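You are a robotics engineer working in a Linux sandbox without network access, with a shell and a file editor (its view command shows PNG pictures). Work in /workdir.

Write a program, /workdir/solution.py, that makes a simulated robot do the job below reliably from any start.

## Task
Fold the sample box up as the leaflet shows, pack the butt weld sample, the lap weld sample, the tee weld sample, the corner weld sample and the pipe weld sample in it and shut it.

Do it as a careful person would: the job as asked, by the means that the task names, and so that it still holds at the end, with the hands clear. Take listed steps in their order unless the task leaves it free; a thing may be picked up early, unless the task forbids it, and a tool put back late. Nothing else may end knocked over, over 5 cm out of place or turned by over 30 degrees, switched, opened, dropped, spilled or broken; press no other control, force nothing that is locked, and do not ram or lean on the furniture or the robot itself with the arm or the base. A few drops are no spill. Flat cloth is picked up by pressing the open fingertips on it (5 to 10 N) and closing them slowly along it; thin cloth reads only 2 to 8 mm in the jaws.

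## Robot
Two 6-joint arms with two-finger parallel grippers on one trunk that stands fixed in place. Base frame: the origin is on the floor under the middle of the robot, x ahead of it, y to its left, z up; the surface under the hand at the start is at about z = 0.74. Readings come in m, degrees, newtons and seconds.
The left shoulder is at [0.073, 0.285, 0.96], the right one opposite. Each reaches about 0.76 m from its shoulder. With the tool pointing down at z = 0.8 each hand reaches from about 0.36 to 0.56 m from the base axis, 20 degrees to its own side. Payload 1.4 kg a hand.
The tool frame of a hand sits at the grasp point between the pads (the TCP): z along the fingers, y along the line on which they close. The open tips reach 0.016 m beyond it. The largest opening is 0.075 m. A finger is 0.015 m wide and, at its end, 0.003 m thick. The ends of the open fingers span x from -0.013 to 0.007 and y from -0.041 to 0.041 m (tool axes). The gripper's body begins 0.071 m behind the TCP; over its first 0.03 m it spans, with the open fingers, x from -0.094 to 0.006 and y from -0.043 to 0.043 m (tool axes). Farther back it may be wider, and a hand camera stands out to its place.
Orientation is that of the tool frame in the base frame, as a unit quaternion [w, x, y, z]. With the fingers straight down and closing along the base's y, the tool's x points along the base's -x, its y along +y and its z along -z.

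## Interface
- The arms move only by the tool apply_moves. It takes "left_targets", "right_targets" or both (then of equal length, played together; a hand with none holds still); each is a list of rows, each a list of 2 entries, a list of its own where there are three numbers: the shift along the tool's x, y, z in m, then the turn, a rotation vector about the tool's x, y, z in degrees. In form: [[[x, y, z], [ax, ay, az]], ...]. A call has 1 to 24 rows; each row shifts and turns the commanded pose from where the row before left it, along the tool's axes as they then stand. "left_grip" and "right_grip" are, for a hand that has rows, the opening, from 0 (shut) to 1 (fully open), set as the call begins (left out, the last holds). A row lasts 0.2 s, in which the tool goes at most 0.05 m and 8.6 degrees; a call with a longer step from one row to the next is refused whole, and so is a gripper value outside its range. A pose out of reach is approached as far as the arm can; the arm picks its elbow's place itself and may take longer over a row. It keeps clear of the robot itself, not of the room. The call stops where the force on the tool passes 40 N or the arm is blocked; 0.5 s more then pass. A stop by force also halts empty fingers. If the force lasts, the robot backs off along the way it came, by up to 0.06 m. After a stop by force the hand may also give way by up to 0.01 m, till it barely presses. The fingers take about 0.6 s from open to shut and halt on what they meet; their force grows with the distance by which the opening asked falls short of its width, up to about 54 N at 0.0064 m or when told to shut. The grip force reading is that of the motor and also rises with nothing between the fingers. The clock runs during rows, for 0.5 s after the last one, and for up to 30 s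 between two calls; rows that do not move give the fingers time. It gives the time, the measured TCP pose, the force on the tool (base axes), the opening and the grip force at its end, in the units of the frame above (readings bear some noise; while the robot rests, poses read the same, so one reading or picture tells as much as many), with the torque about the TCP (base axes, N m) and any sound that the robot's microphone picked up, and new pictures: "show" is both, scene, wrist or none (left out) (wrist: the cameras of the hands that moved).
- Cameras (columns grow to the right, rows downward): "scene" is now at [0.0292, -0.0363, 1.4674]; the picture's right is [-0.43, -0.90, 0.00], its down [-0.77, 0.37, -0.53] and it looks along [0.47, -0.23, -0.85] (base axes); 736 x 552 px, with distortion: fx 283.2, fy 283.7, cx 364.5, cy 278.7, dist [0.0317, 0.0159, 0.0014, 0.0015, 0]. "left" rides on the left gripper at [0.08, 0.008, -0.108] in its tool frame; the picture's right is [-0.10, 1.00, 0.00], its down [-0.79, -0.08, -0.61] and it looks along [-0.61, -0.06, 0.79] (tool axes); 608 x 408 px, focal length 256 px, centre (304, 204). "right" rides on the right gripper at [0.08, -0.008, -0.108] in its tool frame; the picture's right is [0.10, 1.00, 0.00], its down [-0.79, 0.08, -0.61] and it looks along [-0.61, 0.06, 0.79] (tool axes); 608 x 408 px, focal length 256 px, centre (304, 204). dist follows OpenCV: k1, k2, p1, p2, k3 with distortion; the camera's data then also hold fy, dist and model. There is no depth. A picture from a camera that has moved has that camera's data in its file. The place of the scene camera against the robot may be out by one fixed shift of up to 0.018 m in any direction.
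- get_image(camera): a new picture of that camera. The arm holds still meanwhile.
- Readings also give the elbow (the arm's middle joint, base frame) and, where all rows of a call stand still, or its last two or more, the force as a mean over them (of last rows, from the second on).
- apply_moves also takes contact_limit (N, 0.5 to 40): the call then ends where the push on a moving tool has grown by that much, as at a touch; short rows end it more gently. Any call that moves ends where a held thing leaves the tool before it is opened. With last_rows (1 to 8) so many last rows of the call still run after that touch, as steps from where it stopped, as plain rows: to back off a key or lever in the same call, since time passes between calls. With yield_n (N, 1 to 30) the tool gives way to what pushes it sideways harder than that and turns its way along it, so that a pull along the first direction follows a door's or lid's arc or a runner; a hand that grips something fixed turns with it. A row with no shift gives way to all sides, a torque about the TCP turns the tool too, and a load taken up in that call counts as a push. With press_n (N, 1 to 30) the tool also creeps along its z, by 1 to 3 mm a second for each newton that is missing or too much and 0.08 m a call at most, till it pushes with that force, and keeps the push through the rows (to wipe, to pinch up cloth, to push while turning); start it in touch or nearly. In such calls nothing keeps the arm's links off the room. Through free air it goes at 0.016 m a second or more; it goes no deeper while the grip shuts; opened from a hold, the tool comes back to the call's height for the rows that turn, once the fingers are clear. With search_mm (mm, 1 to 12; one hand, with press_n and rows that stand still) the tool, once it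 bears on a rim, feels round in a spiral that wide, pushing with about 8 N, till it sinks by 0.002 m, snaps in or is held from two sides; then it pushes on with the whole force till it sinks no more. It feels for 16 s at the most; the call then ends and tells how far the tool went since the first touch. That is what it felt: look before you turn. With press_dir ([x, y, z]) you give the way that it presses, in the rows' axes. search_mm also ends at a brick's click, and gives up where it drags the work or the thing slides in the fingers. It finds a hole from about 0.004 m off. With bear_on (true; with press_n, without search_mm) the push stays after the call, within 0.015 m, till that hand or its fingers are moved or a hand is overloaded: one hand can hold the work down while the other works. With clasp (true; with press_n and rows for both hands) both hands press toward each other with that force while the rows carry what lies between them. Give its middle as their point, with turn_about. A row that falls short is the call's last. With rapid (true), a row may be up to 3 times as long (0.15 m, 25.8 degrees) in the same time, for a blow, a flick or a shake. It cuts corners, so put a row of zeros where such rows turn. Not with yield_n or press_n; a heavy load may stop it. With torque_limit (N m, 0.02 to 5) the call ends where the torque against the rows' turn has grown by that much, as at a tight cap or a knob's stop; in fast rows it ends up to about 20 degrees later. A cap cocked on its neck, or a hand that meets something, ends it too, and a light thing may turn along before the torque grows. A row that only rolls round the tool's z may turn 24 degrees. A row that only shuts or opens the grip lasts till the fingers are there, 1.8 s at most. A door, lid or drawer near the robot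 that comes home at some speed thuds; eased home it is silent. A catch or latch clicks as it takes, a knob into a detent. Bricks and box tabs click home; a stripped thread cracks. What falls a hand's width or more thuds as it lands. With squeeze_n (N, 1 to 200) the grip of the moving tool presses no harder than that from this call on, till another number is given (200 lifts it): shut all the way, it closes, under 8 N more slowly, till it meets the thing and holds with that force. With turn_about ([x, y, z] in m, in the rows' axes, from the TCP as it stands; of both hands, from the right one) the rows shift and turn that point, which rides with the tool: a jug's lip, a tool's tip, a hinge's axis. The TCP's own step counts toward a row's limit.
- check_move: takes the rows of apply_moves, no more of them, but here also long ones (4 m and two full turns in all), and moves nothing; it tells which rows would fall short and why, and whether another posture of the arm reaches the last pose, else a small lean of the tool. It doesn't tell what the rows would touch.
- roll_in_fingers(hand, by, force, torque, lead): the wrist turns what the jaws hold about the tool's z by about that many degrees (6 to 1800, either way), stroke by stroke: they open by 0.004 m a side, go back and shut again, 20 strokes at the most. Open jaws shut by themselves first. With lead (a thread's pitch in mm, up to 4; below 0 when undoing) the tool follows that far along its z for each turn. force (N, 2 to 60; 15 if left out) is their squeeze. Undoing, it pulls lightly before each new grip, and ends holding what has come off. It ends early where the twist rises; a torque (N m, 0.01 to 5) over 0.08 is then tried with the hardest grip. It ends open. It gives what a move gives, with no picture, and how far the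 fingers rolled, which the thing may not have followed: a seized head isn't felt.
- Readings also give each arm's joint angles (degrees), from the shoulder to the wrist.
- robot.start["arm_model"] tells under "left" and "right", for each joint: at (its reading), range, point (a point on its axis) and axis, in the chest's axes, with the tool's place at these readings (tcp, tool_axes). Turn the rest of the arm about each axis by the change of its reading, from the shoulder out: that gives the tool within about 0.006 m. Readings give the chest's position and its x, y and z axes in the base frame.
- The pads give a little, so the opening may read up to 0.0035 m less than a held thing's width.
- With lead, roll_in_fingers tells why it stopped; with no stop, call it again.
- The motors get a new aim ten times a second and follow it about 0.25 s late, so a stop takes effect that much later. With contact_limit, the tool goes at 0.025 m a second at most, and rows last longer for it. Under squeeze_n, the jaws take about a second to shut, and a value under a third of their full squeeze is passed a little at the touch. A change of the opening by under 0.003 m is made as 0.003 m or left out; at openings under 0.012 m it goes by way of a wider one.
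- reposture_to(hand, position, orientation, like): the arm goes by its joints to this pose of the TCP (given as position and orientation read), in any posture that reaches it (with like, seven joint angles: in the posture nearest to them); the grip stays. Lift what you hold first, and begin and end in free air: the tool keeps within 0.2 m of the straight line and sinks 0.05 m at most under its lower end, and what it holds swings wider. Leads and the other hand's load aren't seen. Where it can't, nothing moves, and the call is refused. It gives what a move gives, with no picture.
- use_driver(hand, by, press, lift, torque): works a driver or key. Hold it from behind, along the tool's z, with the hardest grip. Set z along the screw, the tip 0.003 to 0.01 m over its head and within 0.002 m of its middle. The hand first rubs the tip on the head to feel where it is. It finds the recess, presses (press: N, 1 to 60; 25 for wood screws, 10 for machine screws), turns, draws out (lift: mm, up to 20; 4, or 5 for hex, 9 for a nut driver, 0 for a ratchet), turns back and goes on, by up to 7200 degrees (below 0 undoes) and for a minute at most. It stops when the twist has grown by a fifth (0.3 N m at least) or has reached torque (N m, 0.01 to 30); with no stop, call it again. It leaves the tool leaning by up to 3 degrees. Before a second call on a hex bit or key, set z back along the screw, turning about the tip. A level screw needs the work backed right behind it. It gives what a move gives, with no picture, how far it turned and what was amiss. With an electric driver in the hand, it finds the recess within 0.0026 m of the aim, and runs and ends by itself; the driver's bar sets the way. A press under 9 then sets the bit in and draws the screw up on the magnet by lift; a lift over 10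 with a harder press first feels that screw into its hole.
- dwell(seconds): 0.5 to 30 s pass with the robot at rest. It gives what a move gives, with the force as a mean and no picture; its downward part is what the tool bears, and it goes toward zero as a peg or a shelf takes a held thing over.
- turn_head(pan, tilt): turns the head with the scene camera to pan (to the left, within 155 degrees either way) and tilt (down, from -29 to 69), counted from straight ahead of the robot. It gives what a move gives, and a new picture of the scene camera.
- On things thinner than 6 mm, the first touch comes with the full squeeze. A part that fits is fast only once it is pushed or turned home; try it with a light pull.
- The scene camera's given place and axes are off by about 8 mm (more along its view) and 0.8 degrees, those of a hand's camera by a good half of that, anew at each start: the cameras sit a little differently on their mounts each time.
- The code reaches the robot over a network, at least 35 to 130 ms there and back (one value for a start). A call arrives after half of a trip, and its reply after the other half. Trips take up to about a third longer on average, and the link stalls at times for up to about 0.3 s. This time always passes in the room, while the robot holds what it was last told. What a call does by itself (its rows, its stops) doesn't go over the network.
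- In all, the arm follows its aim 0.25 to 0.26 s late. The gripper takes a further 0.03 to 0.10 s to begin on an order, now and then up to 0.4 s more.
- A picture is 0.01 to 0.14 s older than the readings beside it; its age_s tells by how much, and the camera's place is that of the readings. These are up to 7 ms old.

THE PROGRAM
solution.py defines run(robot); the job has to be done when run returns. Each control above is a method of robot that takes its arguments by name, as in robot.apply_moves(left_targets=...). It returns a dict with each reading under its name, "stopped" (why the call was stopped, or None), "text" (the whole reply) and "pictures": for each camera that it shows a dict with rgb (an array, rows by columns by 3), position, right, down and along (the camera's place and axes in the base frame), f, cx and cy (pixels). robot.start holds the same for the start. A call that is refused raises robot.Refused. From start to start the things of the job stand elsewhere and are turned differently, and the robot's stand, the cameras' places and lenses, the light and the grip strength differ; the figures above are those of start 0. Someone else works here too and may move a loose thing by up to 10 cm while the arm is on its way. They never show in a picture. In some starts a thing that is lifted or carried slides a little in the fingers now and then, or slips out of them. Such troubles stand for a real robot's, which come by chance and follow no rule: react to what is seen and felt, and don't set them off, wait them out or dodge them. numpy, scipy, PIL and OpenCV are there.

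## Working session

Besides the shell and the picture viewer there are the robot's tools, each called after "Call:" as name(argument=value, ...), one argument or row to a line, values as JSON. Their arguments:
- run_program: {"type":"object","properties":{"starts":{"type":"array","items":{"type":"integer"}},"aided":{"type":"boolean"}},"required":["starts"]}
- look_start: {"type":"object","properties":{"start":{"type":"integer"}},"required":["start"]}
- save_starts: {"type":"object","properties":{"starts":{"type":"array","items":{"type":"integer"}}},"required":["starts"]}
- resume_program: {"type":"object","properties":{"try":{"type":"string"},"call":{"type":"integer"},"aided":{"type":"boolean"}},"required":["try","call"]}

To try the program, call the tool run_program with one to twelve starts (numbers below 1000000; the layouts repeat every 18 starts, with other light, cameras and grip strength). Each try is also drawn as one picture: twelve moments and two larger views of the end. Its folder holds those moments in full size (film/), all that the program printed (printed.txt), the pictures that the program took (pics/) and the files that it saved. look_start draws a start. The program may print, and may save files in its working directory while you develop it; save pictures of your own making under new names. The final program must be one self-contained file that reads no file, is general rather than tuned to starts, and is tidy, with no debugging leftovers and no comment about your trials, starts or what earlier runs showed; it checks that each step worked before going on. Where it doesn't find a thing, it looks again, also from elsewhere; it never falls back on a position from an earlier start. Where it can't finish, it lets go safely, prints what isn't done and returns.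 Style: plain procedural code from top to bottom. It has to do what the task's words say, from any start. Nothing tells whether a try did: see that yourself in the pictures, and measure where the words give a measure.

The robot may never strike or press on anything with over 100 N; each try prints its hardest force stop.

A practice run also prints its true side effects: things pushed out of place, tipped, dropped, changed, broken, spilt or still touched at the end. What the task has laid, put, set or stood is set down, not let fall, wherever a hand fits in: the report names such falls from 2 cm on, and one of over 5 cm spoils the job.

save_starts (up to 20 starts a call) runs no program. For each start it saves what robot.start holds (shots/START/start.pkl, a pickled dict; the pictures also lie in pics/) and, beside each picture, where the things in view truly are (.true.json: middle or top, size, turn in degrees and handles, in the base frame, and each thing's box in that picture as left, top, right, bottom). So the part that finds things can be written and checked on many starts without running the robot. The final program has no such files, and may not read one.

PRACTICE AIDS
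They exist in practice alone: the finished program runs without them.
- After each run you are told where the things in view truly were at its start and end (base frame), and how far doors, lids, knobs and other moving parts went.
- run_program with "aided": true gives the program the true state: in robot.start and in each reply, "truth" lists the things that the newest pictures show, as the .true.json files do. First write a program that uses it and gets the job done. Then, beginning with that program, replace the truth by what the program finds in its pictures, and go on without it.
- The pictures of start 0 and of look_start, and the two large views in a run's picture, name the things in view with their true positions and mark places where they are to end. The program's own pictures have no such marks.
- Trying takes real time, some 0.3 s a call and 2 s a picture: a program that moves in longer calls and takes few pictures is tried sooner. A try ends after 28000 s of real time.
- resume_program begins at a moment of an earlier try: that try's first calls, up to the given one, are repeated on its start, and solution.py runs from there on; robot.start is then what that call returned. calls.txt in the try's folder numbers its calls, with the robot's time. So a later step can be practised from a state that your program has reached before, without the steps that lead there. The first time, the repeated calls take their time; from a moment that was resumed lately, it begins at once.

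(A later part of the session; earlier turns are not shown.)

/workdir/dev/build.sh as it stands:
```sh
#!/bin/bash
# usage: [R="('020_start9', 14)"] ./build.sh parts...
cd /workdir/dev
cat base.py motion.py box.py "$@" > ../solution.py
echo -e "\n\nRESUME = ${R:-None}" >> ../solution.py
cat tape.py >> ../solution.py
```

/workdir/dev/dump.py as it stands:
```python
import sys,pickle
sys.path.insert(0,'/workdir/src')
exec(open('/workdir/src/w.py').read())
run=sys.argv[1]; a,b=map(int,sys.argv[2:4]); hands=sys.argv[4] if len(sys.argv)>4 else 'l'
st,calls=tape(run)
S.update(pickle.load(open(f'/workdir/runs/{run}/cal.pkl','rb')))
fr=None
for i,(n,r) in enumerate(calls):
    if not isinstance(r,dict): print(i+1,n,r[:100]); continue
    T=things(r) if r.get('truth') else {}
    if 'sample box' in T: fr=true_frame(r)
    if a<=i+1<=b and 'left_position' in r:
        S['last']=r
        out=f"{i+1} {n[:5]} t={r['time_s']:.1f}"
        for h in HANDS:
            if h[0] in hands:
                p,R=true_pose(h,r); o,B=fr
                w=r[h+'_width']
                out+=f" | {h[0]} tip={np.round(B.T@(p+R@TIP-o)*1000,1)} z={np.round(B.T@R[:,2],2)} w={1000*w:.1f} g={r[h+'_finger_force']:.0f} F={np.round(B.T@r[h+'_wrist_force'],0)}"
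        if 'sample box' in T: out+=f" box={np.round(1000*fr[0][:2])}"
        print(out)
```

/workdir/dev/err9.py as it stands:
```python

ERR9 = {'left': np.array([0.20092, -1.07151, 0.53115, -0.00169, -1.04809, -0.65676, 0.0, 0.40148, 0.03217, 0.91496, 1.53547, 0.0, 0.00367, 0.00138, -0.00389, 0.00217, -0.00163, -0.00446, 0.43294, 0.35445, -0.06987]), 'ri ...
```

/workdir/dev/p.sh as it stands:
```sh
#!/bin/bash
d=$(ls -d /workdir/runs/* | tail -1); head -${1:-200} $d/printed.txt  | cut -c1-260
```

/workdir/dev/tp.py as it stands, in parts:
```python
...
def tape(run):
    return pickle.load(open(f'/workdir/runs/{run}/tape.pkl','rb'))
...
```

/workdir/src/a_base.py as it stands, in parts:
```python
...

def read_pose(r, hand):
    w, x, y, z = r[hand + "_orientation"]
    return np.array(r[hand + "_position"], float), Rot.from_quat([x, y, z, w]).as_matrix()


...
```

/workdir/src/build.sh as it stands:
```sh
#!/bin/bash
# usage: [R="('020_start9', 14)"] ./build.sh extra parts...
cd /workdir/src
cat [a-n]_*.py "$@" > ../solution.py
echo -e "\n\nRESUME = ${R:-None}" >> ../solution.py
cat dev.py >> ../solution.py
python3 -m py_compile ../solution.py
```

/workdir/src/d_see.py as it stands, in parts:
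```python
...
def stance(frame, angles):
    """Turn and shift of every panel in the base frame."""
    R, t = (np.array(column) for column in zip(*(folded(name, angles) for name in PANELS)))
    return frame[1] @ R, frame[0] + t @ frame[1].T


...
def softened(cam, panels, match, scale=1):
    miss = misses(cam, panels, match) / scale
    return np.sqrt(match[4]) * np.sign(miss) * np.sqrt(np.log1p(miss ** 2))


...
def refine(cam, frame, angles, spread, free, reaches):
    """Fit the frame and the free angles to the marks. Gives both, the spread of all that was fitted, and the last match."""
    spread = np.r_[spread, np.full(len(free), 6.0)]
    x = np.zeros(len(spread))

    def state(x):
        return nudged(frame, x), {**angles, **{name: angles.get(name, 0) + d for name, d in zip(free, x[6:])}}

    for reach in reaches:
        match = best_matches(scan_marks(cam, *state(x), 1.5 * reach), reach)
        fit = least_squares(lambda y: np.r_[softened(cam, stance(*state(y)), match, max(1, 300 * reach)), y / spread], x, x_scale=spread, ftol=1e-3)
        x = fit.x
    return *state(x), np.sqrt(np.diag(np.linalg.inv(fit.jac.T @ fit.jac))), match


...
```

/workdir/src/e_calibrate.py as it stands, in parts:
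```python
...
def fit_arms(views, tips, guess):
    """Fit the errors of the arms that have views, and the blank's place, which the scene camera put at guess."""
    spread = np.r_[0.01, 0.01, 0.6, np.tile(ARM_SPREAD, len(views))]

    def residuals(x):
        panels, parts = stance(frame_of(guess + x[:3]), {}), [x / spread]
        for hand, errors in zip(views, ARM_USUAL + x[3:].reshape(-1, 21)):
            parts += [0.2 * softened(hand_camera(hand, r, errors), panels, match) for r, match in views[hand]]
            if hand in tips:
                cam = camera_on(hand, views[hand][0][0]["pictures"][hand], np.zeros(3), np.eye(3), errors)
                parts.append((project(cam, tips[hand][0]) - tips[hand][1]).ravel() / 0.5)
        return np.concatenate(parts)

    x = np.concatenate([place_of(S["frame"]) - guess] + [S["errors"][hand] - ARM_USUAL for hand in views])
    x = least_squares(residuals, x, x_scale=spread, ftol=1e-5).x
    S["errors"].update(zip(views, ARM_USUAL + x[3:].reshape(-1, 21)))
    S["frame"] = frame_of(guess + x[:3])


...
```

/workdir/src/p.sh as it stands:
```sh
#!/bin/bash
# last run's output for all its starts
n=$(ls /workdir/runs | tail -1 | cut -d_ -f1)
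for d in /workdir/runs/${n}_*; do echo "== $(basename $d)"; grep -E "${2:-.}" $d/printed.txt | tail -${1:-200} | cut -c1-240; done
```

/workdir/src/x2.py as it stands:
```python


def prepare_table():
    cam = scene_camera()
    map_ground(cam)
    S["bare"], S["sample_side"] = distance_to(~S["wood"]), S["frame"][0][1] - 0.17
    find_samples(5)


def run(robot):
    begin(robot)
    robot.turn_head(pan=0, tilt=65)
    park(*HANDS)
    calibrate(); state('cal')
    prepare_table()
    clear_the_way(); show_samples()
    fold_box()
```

```bash
cd /workdir/src; cat > ed.py <<'EOF'
def sub(f,a,b,n=1):
    s=open(f).read(); assert s.count(a)>=1,(f,a); open(f,'w').write(s.replace(a,b) if n==0 else s.replace(a,b,n))
EOF
python3 - <<'EOF'
from ed import sub
sub('a_base.py','''def read_pose(''','''def solve(residuals, x, spread, tolerance):
    """Least squares from x, with a pull toward zero by this spread. Gives the best x and the spread that is left."""
    fit = least_squares(lambda y: np.r_[residuals(x + y * spread), x / spread + y], np.zeros(len(x)), ftol=tolerance)
    return x + fit.x * spread, spread * np.sqrt(np.diag(np.linalg.inv(fit.jac.T @ fit.jac)))


def read_pose(''')
sub('d_see.py','''        fit = least_squares(lambda y: np.r_[softened(cam, stance(*state(y)), match, max(1, 300 * reach)), y / spread], x, x_scale=spread, ftol=1e-3)
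        x = fit.x
    return *state(x), np.sqrt(np.diag(np.linalg.inv(fit.jac.T @ fit.jac))), match''','''        x, doubt = solve(lambda y: softened(cam, stance(*state(y)), match, max(1, 300 * reach)), x, spread, 1e-3)
    return *state(x), doubt, match''')
sub('e_calibrate.py','''{}), [x / spread]''','''{}), []''')
sub('e_calibrate.py','''    x = least_squares(residuals, x, x_scale=spread, ftol=1e-5).x''','''    x = solve(residuals, x, spread, 1e-5)[0]''')
EOF
./build.sh x2.py
```

```text
(no output)
```

Call:
run_program(
  starts=[9,16],
  aided=true,
)

```text
start 9: the program ran to its end; ended at 593 s after 259 calls; force stops 0; side effects: none; picture: runs/053_start9/film.png
truly, at the start (base frame, m): sample box middle [0.332, 0.153, 0.741], turned 178.0 degrees; butt weld sample middle [0.486, -0.196, 0.754], turned 4.0 degrees; sample box inside top [0.331, 0.151, 0.743], turned 178.0 degrees; lap weld sample middle [0.457, -0.309, 0.758], turned 74.0 degrees; tee weld sample middle [0.312, -0.214, 0.752], turned -38.0 degrees; corner weld sample middle [0.583, -0.265, 0.762], turned -3.0 degrees; pipe weld sample middle [0.293, -0.288, 0.752], turned 67.0 degrees; sample box lid flap middle [0.319, -0.134, 0.741], turned to 0.0 degrees (shut 90.0, open 0.0); sample box right back ear middle [0.209, 0.058, 0.741], turned to 0.0 degrees (shut 90.0, open 0.0); sample box back wall middle [0.327, 0.052, 0.741], turned to -0.0 degrees (shut 90.0, open 0.0); sample box right lid wing middle [0.216, -0.042, 0.741], turned to 0.0 degrees (shut 90.0, open 0.0); sample box right side middle [0.214, 0.158, 0.741], turned to -0.0 degrees (shut 90.0, open 0.0); sample box lid middle [0.323, -0.043, 0.741], turned to 0.0 degrees (shut 90.0, open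 0.0); sample box left back ear middle [0.445, 0.048, 0.741], turned to 0.0 degrees (shut 90.0, open 0.0); sample box left lid wing middle [0.43, -0.051, 0.741], turned to 0.0 degrees (shut 90.0, open 0.0); sample box right front ear middle [0.218, 0.258, 0.741], turned to -0.0 degrees (shut 90.0, open 0.0)
truly, at the end (base frame, m): sample box middle [0.331, 0.133, 0.742], turned -180.0 degrees; butt weld sample middle [0.486, -0.196, 0.754], turned 4.0 degrees; sample box inside top [0.331, 0.131, 0.743], turned -180.0 degrees; lap weld sample middle [0.457, -0.309, 0.758], turned 74.0 degrees; tee weld sample middle [0.375, -0.243, 0.752], turned 13.0 degrees; corner weld sample middle [0.583, -0.265, 0.762], turned -3.0 degrees; pipe weld sample middle [0.293, -0.288, 0.752], turned 67.0 degrees; sample box inner wall middle [0.331, 0.293, 0.742], turned to 0.0 degrees (shut 90.0, open 0.0); sample box right front ear middle [0.265, 0.207, 0.772], turned to 84.1 degrees (shut 90.0, open 0.0); sample box wall top middle [0.331, 0.264, 0.742], turned to 0.0 degrees (shut 90.0, open 0.0); sample box front wall middle [0.331, 0.234, 0.742], turned to 0.3 degrees (shut 90.0, open 0.0); sample box left front ear middle [0.4, 0.207, 0.774], turned to 84.0 degrees (shut 90.0, open 0.0); sample box lid flap middle [0.331, -0.154, 0.742], turned to 0.4 degrees (shut 90.0, open 0.0); sample box right side middle [0.236, 0.133, 0.768], turned to 82.4 degrees (shut 90.0, open 0.0); stop pin middle [0.45, 0.534, 0.774], turned -90.0 degrees; locking pin middle [0.488, 0.225, 0.769], turned 0.0 degrees
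truly, parts that move: sample box lid flap turns from 90 (shut) to 0 (open) degrees: 0 at the start, 0 to 0.4 on the way, 0.4 at the end; sample box right back ear turns from 90 (shut) to 0 (open) degrees: 0 at the start, -11.4 to 145.6 on the way, 84.3 at the end; sample box back wall turns from 90 (shut) to 0 (open) degrees: -0 at the start, -1.1 to 4.8 on the way, -0.8 at the end; sample box right lid wing turns from 90 (shut) to 0 (open) degrees: 0 at the start, 0 to 0.6 on the way, 0.6 at the end; sample box right side turns from 90 (shut) to 0 (open) degrees: -0 at the start, -0 to 140.2 on the way, 82.4 at the end; sample box lid turns from 90 (shut) to 0 (open) degrees: 0 at the start, -0.1 to 0.9 on the way, 0.6 at the end; sample box left back ear turns from 90 (shut) to 0 (open) degrees: 0 at the start, -23.5 to 143.9 on the way, 85.4 at the end; sample box left lid wing turns from 90 (shut) to 0 (open) degrees: 0 at the start, 0 to 1.2 on the way, 1.1 at the end
: joint 4 at its end (1 is at the shoulder); short by 0.003 m and 1.0 degrees)']
raise the front wall: a pose was out of reach
!! 233 None ['left hand out of reach, approached as far as the arm can: row 1 (row 1: joint 4 at its end (1 is at the shoulder); short by 0.011 m and 3.0 degrees)']
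!! 234 None ['left hand out of reach, approached as far as the arm can: row 1 (row 1: joint 4 at its end (1 is at the shoulder); short by 0.022 m and 0.0 degrees)']
!! 238 None ['left hand out of reach, approached as far as the arm can: row 1 (row 1: joint 4 at its end (1 is at the shoulder); short by 0.022 m and 0.0 degrees)']
raise the front wall: a pose was out of reach
!! 240 None ['left hand out of reach, approached as far as the arm can: row 1 (row 1: joint 4 at its end (1 is at the shoulder); short by 0.011 m and 1.0 degrees)']
!! 241 None ['left hand out of reach, approached as far as the arm can: row 1 (row 1: joint 4 at its end (1 is at the shoulder); short by 0.039 m and 1.0 degrees)']
!! 245 None ['left hand out of reach, approached as far as the arm can: row 1 (row 1: joint 4 at its end (1 is at the shoulder); short by 0.031 m and 1.0 degrees)']
raise the front wall: a pose was out of reach
!! 247 None ['left hand out of reach, approached as far as the arm can: row 1 (row 1: joint 4 at its end (1 is at the shoulder); short by 0.011 m and 1.0 degrees)']
!! 248 None ['left hand out of reach, approached as far as the arm can: row 1 (row 1: joint 4 at its end (1 is at the shoulder); short by 0.022 m and 0.0 degrees)']
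!! 252 None ['left hand out of reach, approached as far as the arm can: row 1 (row 1: joint 4 at its end (1 is at the shoulder); short by 0.011 m and 0.0 degrees)']
raise the front wall: a pose was out of reach
!! 254 None ['left hand out of reach, approached as far as the arm can: row 1 (row 1: joint 4 at its end (1 is at the shoulder); short by 0.01 m and 1.0 degrees)']
Traceback (most recent call last):
  File "solution.py", line 1656, in run
    job(tape)
    ~~~^^^^^^
  File "solution.py", line 1523, in run
    fold_box()
    ~~~~~~~~^^
  File "solution.py", line 1445, in fold_box
    see_to("raise the front wall", raise_front_wall, lambda: angle("front wall") >= 28, free={"front wall": (0, 80)})
    ~~~~~~^^^^^^^^^^^^^^^^^^^^^^^^^^^^^^^^^^^^^^^^^^^^^^^^^^^^^^^^^^^^^^^^^^^^^^^^^^^^^^^^^^^^^^^^^^^^^^^^^^^^^^^^^^^
  File "solution.py", line 1031, in see_to
    raise RuntimeError(f"could not {what}")
RuntimeError: could not raise the front wall

start 16: the program ran to its end; ended at 584 s after 261 calls; force stops 2, the hardest at 40 N; side effects: none; picture: runs/053_start16/film.png
truly, at the start (base frame, m): sample box middle [0.29, 0.104, 0.742], turned -178.0 degrees; butt weld sample middle [0.501, -0.141, 0.748], turned 129.0 degrees; sample box inside top [0.29, 0.102, 0.743], turned -178.0 degrees; lap weld sample middle [0.273, -0.221, 0.75], turned 156.0 degrees; tee weld sample middle [0.563, -0.362, 0.762], turned -113.0 degrees; corner weld sample middle [0.386, -0.313, 0.758], turned -40.0 degrees; pipe weld sample middle [0.348, -0.184, 0.755], turned 122.0 degrees; sample box back wall middle [0.293, 0.003, 0.742], turned to -0.0 degrees (shut 90.0, open 0.0); sample box right back ear middle [0.175, 0.001, 0.742], turned to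 0.0 degrees (shut 90.0, open 0.0); sample box right side middle [0.172, 0.101, 0.742], turned to 0.0 degrees (shut 90.0, open 0.0); sample box lid flap middle [0.299, -0.183, 0.741], turned to -0.1 degrees (shut 90.0, open 0.0); sample box lid middle [0.296, -0.092, 0.741], turned to 0.0 degrees (shut 90.0, open 0.0); sample box left back ear middle [0.411, 0.007, 0.742], turned to 0.0 degrees (shut 90.0, open 0.0); sample box left side middle [0.408, 0.107, 0.742], turned to -0.0 degrees (shut 90.0, open 0.0); sample box right lid wing middle [0.189, -0.099, 0.742], turned to 0.0 degrees (shut 90.0, open 0.0); sample box front wall middle [0.287, 0.205, 0.742], turned to 0.0 degrees (shut 90.0, open 0.0)
truly, at the end (base frame, m): sample box middle [0.339, 0.136, 0.742], turned -180.0 degrees; butt weld sample middle [0.533, -0.176, 0.748], turned 102.0 degrees; sample box inside top [0.339, 0.134, 0.743], turned -180.0 degrees; lap weld sample middle [0.282, -0.274, 0.748], turned 135.0 degrees; tee weld sample middle [0.563, -0.362, 0.762], turned -113.0 degrees; corner weld sample middle [0.386, -0.313, 0.758], turned -40.0 degrees; pipe weld sample middle [0.461, -0.247, 0.762], turned 111.0 degrees; sample box right front ear middle [0.242, 0.235, 0.768], turned to -0.9 degrees (shut 90.0, open 0.0); sample box inner wall middle [0.337, 0.296, 0.742], turned to 0.0 degrees (shut 90.0, open 0.0); sample box wall top middle [0.338, 0.266, 0.742], turned to 0.1 degrees (shut 90.0, open 0.0); sample box front wall middle [0.338, 0.236, 0.742], turned to 0.3 degrees (shut 90.0, open 0.0); sample box left front ear middle [0.434, 0.236, 0.768], turned to -4.2 degrees (shut 90.0, open 0.0); sample box lid flap middle [0.34, -0.152, 0.742], turned to 1.0 degrees (shut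 90.0, open 0.0); sample box right side middle [0.243, 0.135, 0.768], turned to 82.0 degrees (shut 90.0, open 0.0); locking pin middle [0.489, 0.225, 0.769], turned 1.0 degrees; sample box left side middle [0.433, 0.136, 0.768], turned to 83.8 degrees (shut 90.0, open 0.0)
truly, parts that move: sample box back wall turns from 90 (shut) to 0 (open) degrees: -0 at the start, -2 to 4.9 on the way, -0.6 at the end; sample box right back ear turns from 90 (shut) to 0 (open) degrees: 0 at the start, -12.5 to 0.5 on the way, -0.9 at the end; sample box right side turns from 90 (shut) to 0 (open) degrees: 0 at the start, 0 to 140.7 on the way, 82 at the end; sample box lid flap turns from 90 (shut) to 0 (open) degrees: -0.1 at the start, -0.1 to 1 on the way, 1 at the end; sample box lid turns from 90 (shut) to 0 (open) degrees: 0 at the start, 0 to 1.7 on the way, 0.4 at the end; sample box left back ear turns from 90 (shut) to 0 (open) degrees: 0 at the start, -19.5 to 139.4 on the way, 80.6 at the end; sample box left side turns from 90 (shut) to 0 (open) degrees: -0 at the start, -0 to 144.9 on the way, 83.8 at the end; sample box right lid wing turns from 90 (shut) to 0 (open) degrees: 0 at the start, 0 to 0.6 on the way, 0.6 at the end
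9
[l ok 229/0.58] #136 t=312 box=(316,138,-0.8) err=(-6,-0,0.2) Fside=22/39
[l ok 288/0.75] #148 t=338 box=(368,142,0.2) err=(-4,1,0.2) Fside=82/84 Ffe=0/-6 Fbe=0/-6
[l ok 248/0.82] #149 t=341 box=(368,142,0.0) err=(-4,1,0.0) Fside=85 Ffe=0/-6 Fbe=0/-6 Nside=6/1
[l ok 285/0.83] #156 t=355 box=(368,141,-0.2) err=(-5,1,-0.2) Fside=84 Ffe=0/-6 Fbe=0/-6 Nside=16/10
[l ok 253/0.83] #157 t=357 box=(368,141,-0.3) err=(-5,1,-0.3) Fside=85 Ffe=0/-6 Fbe=0/-6 Nside=15/10
[l ok 266/0.80] #164 t=371 box=(371,141,-0.6) err=(-4,1,0.4) Fside=84 Ffe=0/-6 Fbe=0/-6 Nside=31
[l ok 236/0.81] #165 t=373 box=(370,142,-0.5) err=(-5,2,0.5) Fside=86 Ffe=0/-6 Fbe=0/-6 Nside=32
[l ok 241/0.64] #174 t=392 box=(337,122,-0.1) err=(-5,2,-0.1) Fside=85 Ffe=0/-4 Fbe=0/-6 Nside=69
[r ok 153/0.62] #176 t=400 box=(337,121,0.2) err=(-5,1,0.2) Fside=85 Ffe=0/-4 Fbe=0/-6 Nside=68
[r ok 126/0.57] #184 t=418 box=(336,133,-0.1) err=(-2,-0,-0.1) Fside=83 Ffe=0/-4 Fbe=0/-6 Nside=82
[l ok 217/0.62] #188 t=429 box=(334,133,-0.2) err=(-4,0,-0.2) Fside=84 Ffe=0/-4 Fbe=0/-6 Nside=82
fold the ears: the fingers missed the card
[l ok 226/0.63] #202 t=458 box=(333,133,-0.2) err=(-5,0,-0.2) Fside=84 Ffe=-3 Nside=82 Nbe=54/-1
[l ok 230/0.64] #206 t=468 box=(334,135,0.2) err=(-4,1,0.0) Fside=84 Ffe=-3 Nside=82 Nbe=54/-1
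[l ok 197/0.72] #214 t=492 box=(335,135,0.4) err=(-3,1,0.2) Fside=83 Ffe=-3 Fbe=79 Nside=82 Nbe=54/-1
fold the ears: the fingers missed the card
[l ok 213/0.61] #228 t=517 box=(334,135,0.1) err=(-4,-0,0.1) Fside=84 Ffe=-4 Fbe=79 Nside=82 Nbe=57/-1
[l ok 214/0.61] #232 t=528 box=(334,136,0.2) err=(-4,1,0.0) Fside=84 Ffe=-4 Fbe=79 Nside=82 Nbe=57/-1
fold the ears: the fingers missed the card
[l ok 218/0.62] #246 t=553 box=(334,135,0.1) err=(-4,0,0.1) Fside=84 Ffe=-4 Fbe=80 Nside=82 Nbe=51/-1
[l ok 216/0.62] #250 t=564 box=(335,137,0.4) err=(-3,2,0.2) Fside=84 Ffe=-4 Fbe=80 Nside=82 Nbe=51/-1
fold the ears: the fingers missed the card
Traceback (most recent call last):
  File "solution.py", line 1656, in run
    job(tape)
    ~~~^^^^^^
  File "solution.py", line 1523, in run
    fold_box()
    ~~~~~~~~^^
  File "solution.py", line 1444, in fold_box
    see_to("fold the ears", fold_ears, lambda: min(map(angle, EARS)) >= 74, free={name: (0, 110) for name in EARS})
    ~~~~~~^^^^^^^^^^^^^^^^^^^^^^^^^^^^^^^^^^^^^^^^^^^^^^^^^^^^^^^^^^^^^^^^^^^^^^^^^^^^^^^^^^^^^^^^^^^^^^^^^^^^^^^^^
  File "solution.py", line 1031, in see_to
    raise RuntimeError(f"could not {what}")
RuntimeError: could not fold the ears
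```

```bash
cd /workdir/src; ./p.sh 200 | grep -v "^  File\|^    " | cut -c1-170 | awk '/== /{n=0} {n++; if (n<42) print}'
```

```text
== 053_start16
[cal] #30 t=95 box=(285,104,1.9) err=(-5,0,0.1)
  samples edge -0.429 lap(266,-221,0,y66,q1.02)~7 butt(490,-141,0,y42,q0.89)~11 tee(555,-359,10,y72,q0.74)~8 pipe(340,-183,0,y0,q0.71)~9 corner(382,-312,4,y144,q0.63)~4
!! 38 stopped in row 9 (right hand): the force on the tool passed its limit at 40 N (the readings are from after the stop); the commanded pose is now the measured one []
set a sample aside: stopped in row 9 (right hand): the force on the tool passed its limit at 40 N (the readings are from after the stop); the commanded pose is now the me
  samples edge -0.429 lap(266,-221,0,y66,q1.00)~7 butt(492,-141,0,y42,q0.87)~9 tee(555,-360,10,y72,q0.74)~8 pipe(340,-183,0,y0,q0.71)~9 corner(381,-313,4,y138,q0.63)~5
  pick #54 lap(268,-223,0,y66,q0.64)~4 {'tilt': 20.0, 'width': 0.0358, 'short': 0.0, 'heading': 426.0}
  down #59 [ 0.282 -0.276  0.74 ] 406 20
  pick #64 pipe(343,-185,0,y0,q0.83)~5 {'tilt': 20.0, 'width': 0.0323, 'short': 0.0, 'heading': 20.0}
  down #69 [ 0.456 -0.246  0.75 ] 10 20
  pick #74 butt(493,-140,0,y42,q0.97)~2 {'tilt': 20.0, 'width': 0.0278, 'short': 0.0, 'heading': 42.0}
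  down #79 [ 0.528 -0.174  0.74 ] 372 20
  samples edge -0.429 lap(282,-276,0,y46,q0.64)~2 butt(528,-174,0,y12,q0.97)~5 tee(555,-360,10,y72,q0.74)~8 pipe(456,-246,10,y170,q0.83)~5 corner(381,-313,4,y138,q0.63)~5
[l ok 334/0.88] #93 t=228 box=(311,129,1.1) err=(-5,0,0.1)
  dragged to [0.32 0.14 0.  ]
[l ok 298/0.78] #94 t=230 box=(310,128,1.2) err=(-6,-1,0.2) Fside=2
[l ok 347/0.89] #101 t=244 box=(312,129,1.3) err=(-5,1,0.3) Fside=17
[l ok 310/0.80] #102 t=247 box=(313,128,1.3) err=(-4,0,0.3) Fside=17
[l ok 318/0.82] #109 t=261 box=(304,127,1.6) err=(-5,-0,0.6) Fside=30
[l ok 293/0.75] #110 t=263 box=(303,125,1.4) err=(-6,-2,0.4) Fside=30
[l ok 268/0.74] #117 t=277 box=(290,126,1.0) err=(-5,1,0.0) Fside=40
!! 124 stopped in row 4 (right hand): the force on the tool passed its limit at 40 N (the readings are from after the stop); the commanded pose is now the measured one []
fold the far side: stopped in row 4 (right hand): the force on the tool passed its limit at 40 N (the readings are from after the stop); the commanded pose is now the mea
[l ok 308/0.83] #135 t=309 box=(317,137,-1.4) err=(-5,-1,-0.4) Fside=17/39
[l ok 229/0.58] #136 t=312 box=(316,138,-0.8) err=(-6,-0,0.2) Fside=22/39
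[l ok 288/0.75] #148 t=338 box=(368,142,0.2) err=(-4,1,0.2) Fside=82/84 Ffe=0/-6 Fbe=0/-6
[l ok 248/0.82] #149 t=341 box=(368,142,0.0) err=(-4,1,0.0) Fside=85 Ffe=0/-6 Fbe=0/-6 Nside=6/1
[l ok 285/0.83] #156 t=355 box=(368,141,-0.2) err=(-5,1,-0.2) Fside=84 Ffe=0/-6 Fbe=0/-6 Nside=16/10
[l ok 253/0.83] #157 t=357 box=(368,141,-0.3) err=(-5,1,-0.3) Fside=85 Ffe=0/-6 Fbe=0/-6 Nside=15/10
[l ok 266/0.80] #164 t=371 box=(371,141,-0.6) err=(-4,1,0.4) Fside=84 Ffe=0/-6 Fbe=0/-6 Nside=31
[l ok 236/0.81] #165 t=373 box=(370,142,-0.5) err=(-5,2,0.5) Fside=86 Ffe=0/-6 Fbe=0/-6 Nside=32
[l ok 241/0.64] #174 t=392 box=(337,122,-0.1) err=(-5,2,-0.1) Fside=85 Ffe=0/-4 Fbe=0/-6 Nside=69
[r ok 153/0.62] #176 t=400 box=(337,121,0.2) err=(-5,1,0.2) Fside=85 Ffe=0/-4 Fbe=0/-6 Nside=68
[r ok 126/0.57] #184 t=418 box=(336,133,-0.1) err=(-2,-0,-0.1) Fside=83 Ffe=0/-4 Fbe=0/-6 Nside=82
[l ok 217/0.62] #188 t=429 box=(334,133,-0.2) err=(-4,0,-0.2) Fside=84 Ffe=0/-4 Fbe=0/-6 Nside=82
fold the ears: the fingers missed the card
[l ok 226/0.63] #202 t=458 box=(333,133,-0.2) err=(-5,0,-0.2) Fside=84 Ffe=-3 Nside=82 Nbe=54/-1
[l ok 230/0.64] #206 t=468 box=(334,135,0.2) err=(-4,1,0.0) Fside=84 Ffe=-3 Nside=82 Nbe=54/-1
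[l ok 197/0.72] #214 t=492 box=(335,135,0.4) err=(-3,1,0.2) Fside=83 Ffe=-3 Fbe=79 Nside=82 Nbe=54/-1
fold the ears: the fingers missed the card
[l ok 213/0.61] #228 t=517 box=(334,135,0.1) err=(-4,-0,0.1) Fside=84 Ffe=-4 Fbe=79 Nside=82 Nbe=57/-1
== 053_start9
[cal] #30 t=96 box=(334,154,-2.2) err=(2,1,-0.2)
  samples edge -0.429 tee(309,-213,0,y144,q0.84)~3 corner(581,-263,8,y0,q0.79)~2 pipe(291,-287,0,y0,q0.79)~3 lap(456,-305,10,y162,q0.74)~4 butt(483,-194,4,y102,q0.71)~3
  pick #40 tee(314,-211,0,y144,q0.87)~4 {'tilt': 20.0, 'width': 0.035, 'short': 0.0, 'heading': 324.0}
  down #45 [ 0.378 -0.243  0.74 ] 374 20
  samples edge -0.429 tee(378,-243,0,y14,q0.87)~3 corner(581,-263,8,y0,q0.79)~2 pipe(291,-287,0,y0,q0.79)~3 lap(456,-305,10,y162,q0.74)~4 butt(483,-194,4,y102,q0.71)~3
[l ok 336/0.85] #59 t=161 box=(327,145,-1.6) err=(4,2,0.4)
  dragged to [0.32 0.14 0.  ]
[l ok 321/0.82] #60 t=164 box=(327,145,-1.1) err=(4,2,0.9)
[l ok 351/0.87] #67 t=178 box=(317,144,-1.1) err=(4,2,0.9) Fside=9
[l ok 322/0.81] #68 t=180 box=(316,142,-1.3) err=(3,-0,0.7) Fside=9
[l ok 342/0.86] #75 t=194 box=(308,143,-2.0) err=(4,1,-0.0) Fside=21
[l ok 303/0.76] #76 t=196 box=(308,142,-2.3) err=(4,-0,-0.3) Fside=21
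[l ok 282/0.77] #83 t=210 box=(294,144,-3.0) err=(4,2,-0.0) Fside=34
[l ok 345/0.88] #96 t=236 box=(319,140,-1.4) err=(3,2,-0.4) Fside=35
  dragged to [0.32 0.14 0.  ]
[l ok 299/0.75] #97 t=239 box=(320,139,-1.1) err=(4,1,-0.1) Fside=34
[l ok 273/0.79] #109 t=264 box=(368,143,0.2) err=(5,2,0.2) Fside=81/84 Ffe=0/-9 Fbe=0/-9
[l ok 245/0.78] #110 t=268 box=(368,144,0.0) err=(5,3,0.0) Fside=84 Ffe=0/-9 Fbe=0/-9 Nside=7/1
[l ok 277/0.78] #117 t=282 box=(368,144,0.2) err=(4,3,0.2) Fside=85 Ffe=0/-9 Fbe=0/-9 Nside=21/15
[l ok 250/0.80] #118 t=284 box=(367,144,0.3) err=(3,3,0.3) Fside=84 Ffe=0/-9 Fbe=0/-9 Nside=21/15
[l ok 251/0.71] #125 t=299 box=(373,143,-0.8) err=(4,3,0.2) Fside=85 Ffe=0/-9 Fbe=0/-9 Nside=36
[l ok 216/0.69] #126 t=301 box=(372,143,-0.9) err=(3,3,0.1) Fside=84 Ffe=0/-9 Fbe=0/-9 Nside=35
[l ok 219/0.59] #135 t=318 box=(339,119,-0.3) err=(4,2,-0.3) Fside=83 Ffe=0/-9 Fbe=0/-9 Nside=68
[l ok 178/0.47] #148 t=342 box=(337,127,-0.4) err=(4,2,-0.4) Fside=83 Ffe=0/-9 Fbe=0/-8 Nside=68
  dragged to [0.335 0.135 0.   ]
[r ok 140/0.55] #150 t=351 box=(337,129,-0.1) err=(4,4,0.1) Fside=83 Ffe=0/-9 Fbe=0/-8 Nside=68
[r ok 106/0.47] #158 t=369 box=(336,132,-0.3) err=(6,-0,-0.3) Fside=81 Ffe=0/-9 Fbe=0/-8 Nside=82
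[l ok 192/0.51] #162 t=380 box=(336,133,-0.4) err=(6,1,-0.4) Fside=83 Ffe=0/-9 Fbe=0/-8 Nside=80
[l ok 174/0.62] #170 t=404 box=(336,134,0.1) err=(5,2,0.4) Fside=83 Ffe=0/-8 Fbe=82 Nside=80
[l ok 248/0.57] #178 t=426 box=(336,134,-0.1) err=(6,2,-0.1) Fside=82 Ffe=0/-8 Fbe=82 Nside=82 Nbe=83
[l ok 180/0.68] #186 t=448 box=(334,134,0.1) err=(3,2,0.1) Fside=85 Ffe=91/84 Fbe=82 Nside=84 Nbe=83
fold the ears: the fingers missed the card
[l ok 144/0.46] #200 t=475 box=(337,134,-0.1) err=(5,1,-0.1) Fside=85 Ffe=85 Fbe=11/83 Nside=81 Nfe=5/0 Nbe=40/84
[l ok 133/0.42] #204 t=485 box=(338,135,0.2) err=(6,2,0.4) Fside=85 Ffe=85 Fbe=11/83 Nside=80 Nfe=5/0 Nbe=40/84
[l ok 175/0.65] #212 t=509 box=(338,136,0.3) err=(6,3,0.5) Fside=76 Ffe=85 Fbe=84 Nside=80 Nfe=5/0 Nbe=40/84
[l ok 241/0.56] #220 t=531 box=(336,135,0.3) err=(4,2,0.3) Fside=76 Ffe=85 Fbe=84 Nside=81/73 Nfe=5/0 Nbe=81/84
[l ok 235/0.58] #228 t=553 box=(335,134,0.4) err=(4,1,0.4) Fside=77 Ffe=85 Fbe=84 Nside=83 Nfe=89/84 Nbe=81/84
!! 231 None ['left hand out of reach, approached as far as the arm can: row 15 (row 15: joint 4 at its end (1 is at the shoulder); short by 0.003 m and 1.0 degrees)']
raise the front wall: a pose was out of reach
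!! 233 None ['left hand out of reach, approached as far as the arm can: row 1 (row 1: joint 4 at its end (1 is at the shoulder); short by 0.011 m and 3.0 degrees)']
```

```bash
cd /workdir/src; python3 ../dev/dump.py 053_start16 35 40 r;  python3 ../dev/dump.py 053_start16 118 125 lr; python3 ../dev/dump.py 053_start16 188 192 l;  python3 ../dev/dump.py 053_start16 206 219 l; python3 ../dev/dump.py 053_start9 186 190 l; cat > /tmp/a.py <<'EOF'
exec(open('/workdir/src/w.py').read())
st,calls=tape('053_start16')
print({h:[j['range'] for j in st['arm_model'][h]['joints']] if isinstance(st['arm_model'][h],dict) and 'joints' in st['arm_model'][h] else st['arm_model'][h] for h in ('left',)})
for i in (37,38,123,124): r=calls[i-1][1]; print(i,r['right_position'],r['right_joint angles'],r['right_elbow'],r['right_wrist_force'],r['right_torque'])
EOF
python3 /tmp/a.py
```

```text
35 apply t=107.2 | r tip=[ 298.8 -415.1  191.7] z=[ 0.46 -0.01 -0.89] w=74.9 g=0 F=[-3. -0. -2.] box=[290. 104.]
36 apply t=115.7 | r tip=[ -48.7 -344.2   82.9] z=[ 0.14  0.31 -0.94] w=74.9 g=0 F=[ 1. -0. -0.] box=[290. 104.]
37 apply t=117.3 | r tip=[ -43.9 -334.6   37.8] z=[ 0.13  0.31 -0.94] w=57.9 g=0 F=[-0. -0.  2.] box=[290. 104.]
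38 apply t=119.7 | r tip=[ -39.9 -327.5    1.7] z=[ 0.13  0.3  -0.94] w=57.9 g=0 F=[-2.  0.  6.] box=[290. 104.]
39 apply t=121.0 | r tip=[ -39.9 -327.5    1.8] z=[ 0.13  0.3  -0.94] w=57.9 g=0 F=[-1. -0.  2.] box=[290. 104.]
40 apply t=122.0 | r tip=[ -40.  -327.5    1.9] z=[ 0.13  0.3  -0.94] w=57.9 g=0 F=[-1. -0.  2.] box=[290. 104.]
118 apply t=280.9 | l tip=[ -5.6  22.5 149.7] z=[-0.  0. -1.] w=23.7 g=0 F=[ 1. -2. -1.] | r tip=[  14.1 -200.3  146.3] z=[ 0.    0.23 -0.97] w=0.0 g=0 F=[-1. -2.  0.] box=[295. 125.]
119 apply t=282.2 | l tip=[-17.5  29.5  12.8] z=[-0.04  0.02 -1.  ] w=0.0 g=0 F=[-1. -1.  0.] | r tip=[   2.3 -207.5   10.9] z=[-0.03  0.21 -0.98] w=0.0 g=0 F=[-0. -0. -1.] box=[295. 125.]
120 apply t=283.4 | l tip=[-8.5 24.3  4. ] z=[-0.01  0.01 -1.  ] w=0.0 g=0 F=[0. 1. 4.] | r tip=[  10.8 -200.9    4.8] z=[-0.01  0.24 -0.97] w=0.0 g=0 F=[-0. -1.  8.] box=[295. 125.]
121 apply t=284.5 | l tip=[-7.9 25.4  3.7] z=[-0.01  0.01 -1.  ] w=0.0 g=0 F=[-1. -1. 10.] | r tip=[   9.7 -200.8    4.3] z=[-0.01  0.23 -0.97] w=0.0 g=0 F=[-1. -0. 10.] box=[295. 125.]
122 apply t=286.7 | l tip=[-2.8 28.2  4.1] z=[-0.09 -0.02 -1.  ] w=0.0 g=0 F=[-4. -2.  8.] | r tip=[  12.6 -202.     3.9] z=[-0.1   0.19 -0.98] w=0.0 g=0 F=[-5. -2. 10.] box=[305. 130.]
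123 apply t=287.9 | l tip=[-0.8 28.7  4.4] z=[-0.04  0.   -1.  ] w=0.0 g=0 F=[-2. -0.  9.] | r tip=[  46.6 -183.5   10.2] z=[ 0.06  0.28 -0.96] w=0.0 g=0 F=[-1. -0.  0.] box=[318. 136.]
124 apply t=289.1 | l tip=[ 0.5 29.2  4.3] z=[-0.01  0.   -1.  ] w=0.0 g=0 F=[ 1. -1.  1.] | r tip=[  35.7 -187.4    5.2] z=[ 0.04  0.27 -0.96] w=0.0 g=0 F=[-1. -1.  4.] box=[324. 137.]
125 apply t=290.4 | l tip=[-0.  31.9  4.7] z=[-0.02  0.02 -1.  ] w=22.1 g=0 F=[0. 0. 1.] | r tip=[  35.9 -187.5    5.4] z=[ 0.04  0.26 -0.96] w=0.0 g=0 F=[-0. -0.  3.] box=[324. 137.]
188 apply t=429.0 | l tip=[ -4.1  48.2 148. ] z=[-0.01 -0.   -1.  ] w=33.3 g=0 F=[-2. -0.  0.] box=[338. 133.]
189 apply t=434.6 | l tip=[  87.6 -112.1   84.9] z=[-0.05  0.01 -1.  ] w=52.2 g=0 F=[-2.  2. -0.] box=[338. 133.]
190 apply t=436.2 | l tip=[  89.5 -114.3   28.2] z=[-0.06  0.   -1.  ] w=52.2 g=0 F=[-0.  0. -0.] box=[338. 133.]
191 apply t=437.7 | l tip=[  76.1 -111.9   26.4] z=[-0.06  0.   -1.  ] w=17.3 g=1 F=[ 2.  0. -1.] box=[338. 133.]
192 apply t=439.1 | l tip=[  76.  -112.1   23.8] z=[-0.06  0.   -1.  ] w=28.5 g=0 F=[ 0. -0.  1.] box=[338. 133.]
206 apply t=468.3 | l tip=[ -7.7  48.2 148.6] z=[-0.01 -0.01 -1.  ] w=28.5 g=0 F=[-0.  2. -0.] box=[338. 134.]
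207 apply t=473.9 | l tip=[  89.8 -111.7   85.7] z=[-0.05  0.   -1.  ] w=52.5 g=0 F=[-1.  1.  1.] box=[338. 134.]
208 apply t=475.4 | l tip=[  89.7 -113.5   30.3] z=[-0.06  0.   -1.  ] w=52.5 g=0 F=[1. 0. 1.] box=[338. 134.]
209 apply t=477.3 | l tip=[  76.1 -112.    27. ] z=[-0.06 -0.   -1.  ] w=7.4 g=0 F=[ 3. -1. -1.] box=[338. 134.]
210 apply t=482.7 | l tip=[ 61.8 -39.9  29.4] z=[-0.05 -0.01 -1.  ] w=2.6 g=33 F=[ 0. -2. -2.] box=[338. 134.]
211 dwell t=487.2 | l tip=[ 61.5 -39.3  29.3] z=[-0.05 -0.01 -1.  ] w=2.9 g=34 F=[ 1. -1. -1.] box=[339. 134.]
212 apply t=489.8 | l tip=[ 48.1 -71.2  30.1] z=[-0.04 -0.   -1.  ] w=2.2 g=30 F=[ 0.  0. -0.] box=[338. 134.]
213 apply t=491.2 | l tip=[ 44.8 -69.9  30.6] z=[-0.06  0.   -1.  ] w=22.4 g=0 F=[-1.  2. -0.] box=[338. 134.]
214 apply t=492.5 | l tip=[ 51.4 -72.7  96. ] z=[-0.04 -0.   -1.  ] w=22.4 g=0 F=[-0.  0. -1.] box=[338. 134.]
215 apply t=494.7 | l tip=[-70.2 -92.7  87.7] z=[ 0.04  0.01 -1.  ] w=52.2 g=0 F=[ 1. -1. -1.] box=[338. 134.]
216 apply t=496.2 | l tip=[-68.8 -94.4  33.8] z=[ 0.05  0.01 -1.  ] w=52.2 g=0 F=[-0.  0.  1.] box=[338. 134.]
217 apply t=497.8 | l tip=[-61.1 -95.8  32.9] z=[ 0.05  0.   -1.  ] w=17.3 g=0 F=[-1.  0.  1.] box=[338. 134.]
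218 apply t=499.2 | l tip=[-61.5 -96.1  32.6] z=[ 0.05  0.   -1.  ] w=28.2 g=0 F=[-2.  2.  0.] box=[338. 134.]
219 apply t=500.7 | l tip=[-62.1 -98.2  98.8] z=[ 0.06 -0.   -1.  ] w=28.2 g=0 F=[-1. -1. -0.] box=[338. 134.]
186 apply t=448.0 | l tip=[60.9 71.1 96.5] z=[-0.05 -0.   -1.  ] w=22.4 g=0 F=[-1.  0. -0.] box=[331. 132.]
187 apply t=451.6 | l tip=[-90.5 112.9  88. ] z=[ 0.06  0.   -1.  ] w=52.4 g=0 F=[ 1. -1. -0.] box=[331. 132.]
188 apply t=453.2 | l tip=[-95.8 115.   30.2] z=[ 0.04  0.01 -1.  ] w=52.4 g=0 F=[-0. -1.  1.] box=[332. 132.]
189 apply t=454.7 | l tip=[-78.7 112.9  32.1] z=[ 0.04  0.01 -1.  ] w=22.8 g=0 F=[-1.  1.  0.] box=[332. 132.]
190 apply t=456.1 | l tip=[-79.3 111.6  32.3] z=[ 0.03  0.01 -1.  ] w=34.0 g=0 F=[-1.  0.  0.] box=[332. 132.]
{'left': {'at': [45.98, 20.23, 0.0, 86.67, 72.49, 90.43, 45.5], 'range': [[-148.0, 173.0], [-88.0, 118.0], [0.0, 0.0], [2.0, 175.0], [-88.0, 88.0], [2.0, 178.0], [-118.0, 118.0]], 'point': [[0.06, 0.3, -0.0409], [0.0739, 0.2856, 0.0], [0.0739, 0.2856, 0.0], [0.1373, 0.22, 0.2477], [0.3123, 0.0388, 0.2339], [0.3404, 0.0099, 0.1603], [0.3134, 0.0382, 0.1246]], 'axis': [[0.0, 0.0, -1.0], [0.7191, 0.6949, 0.0], [0.0, 0.0, 0.0], [0.7191, 0.6949, 0.0], [0.7191, 0.6949, 0.0], [0.6949, -0.7191, 0.0106], [-0.0127, 0.0025, 0.9999]], 'slides': [False, False, False, False, False, False, False], 'tcp': [0.271, 0.0382, -0.007], 'tool_axes': [[-0.9999, 0.0083, -0.0128], [0.0083, 1.0, -0.0024], [0.0127, -0.0025, -0.9999]]}}
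37 [0.2589, -0.2375, 0.7946] [14.2, 0.1, 0.0, 150.9, 18.4, 74.7, -48.5] [0.0801, -0.295, 1.2238] [-0.2, -0.3, 1.8] [0.02, 0.03, 0.02]
38 [0.2625, -0.23, 0.757] [16.1, 10.9, 0.0, 152.7, 5.1, 75.4, -46.3] [0.127, -0.281, 1.219] [-2.0, 0.1, 5.8] [-0.12, -0.18, -0.01]
123 [0.3669, -0.0495, 0.7662] [39.9, 36.3, 0.0, 107.7, 22.7, 80.6, -47.9] [0.195, -0.187, 1.173] [-1.3, -0.3, 0.1] [-0.02, 0.03, -0.03]
124 [0.3599, -0.0527, 0.7611] [40.2, 36.7, 0.0, 108.3, 23.1, 80.5, -48.0] [0.1959, -0.1848, 1.1719] [-0.8, -0.6, 3.9] [-0.02, 0.0, 0.03]
```

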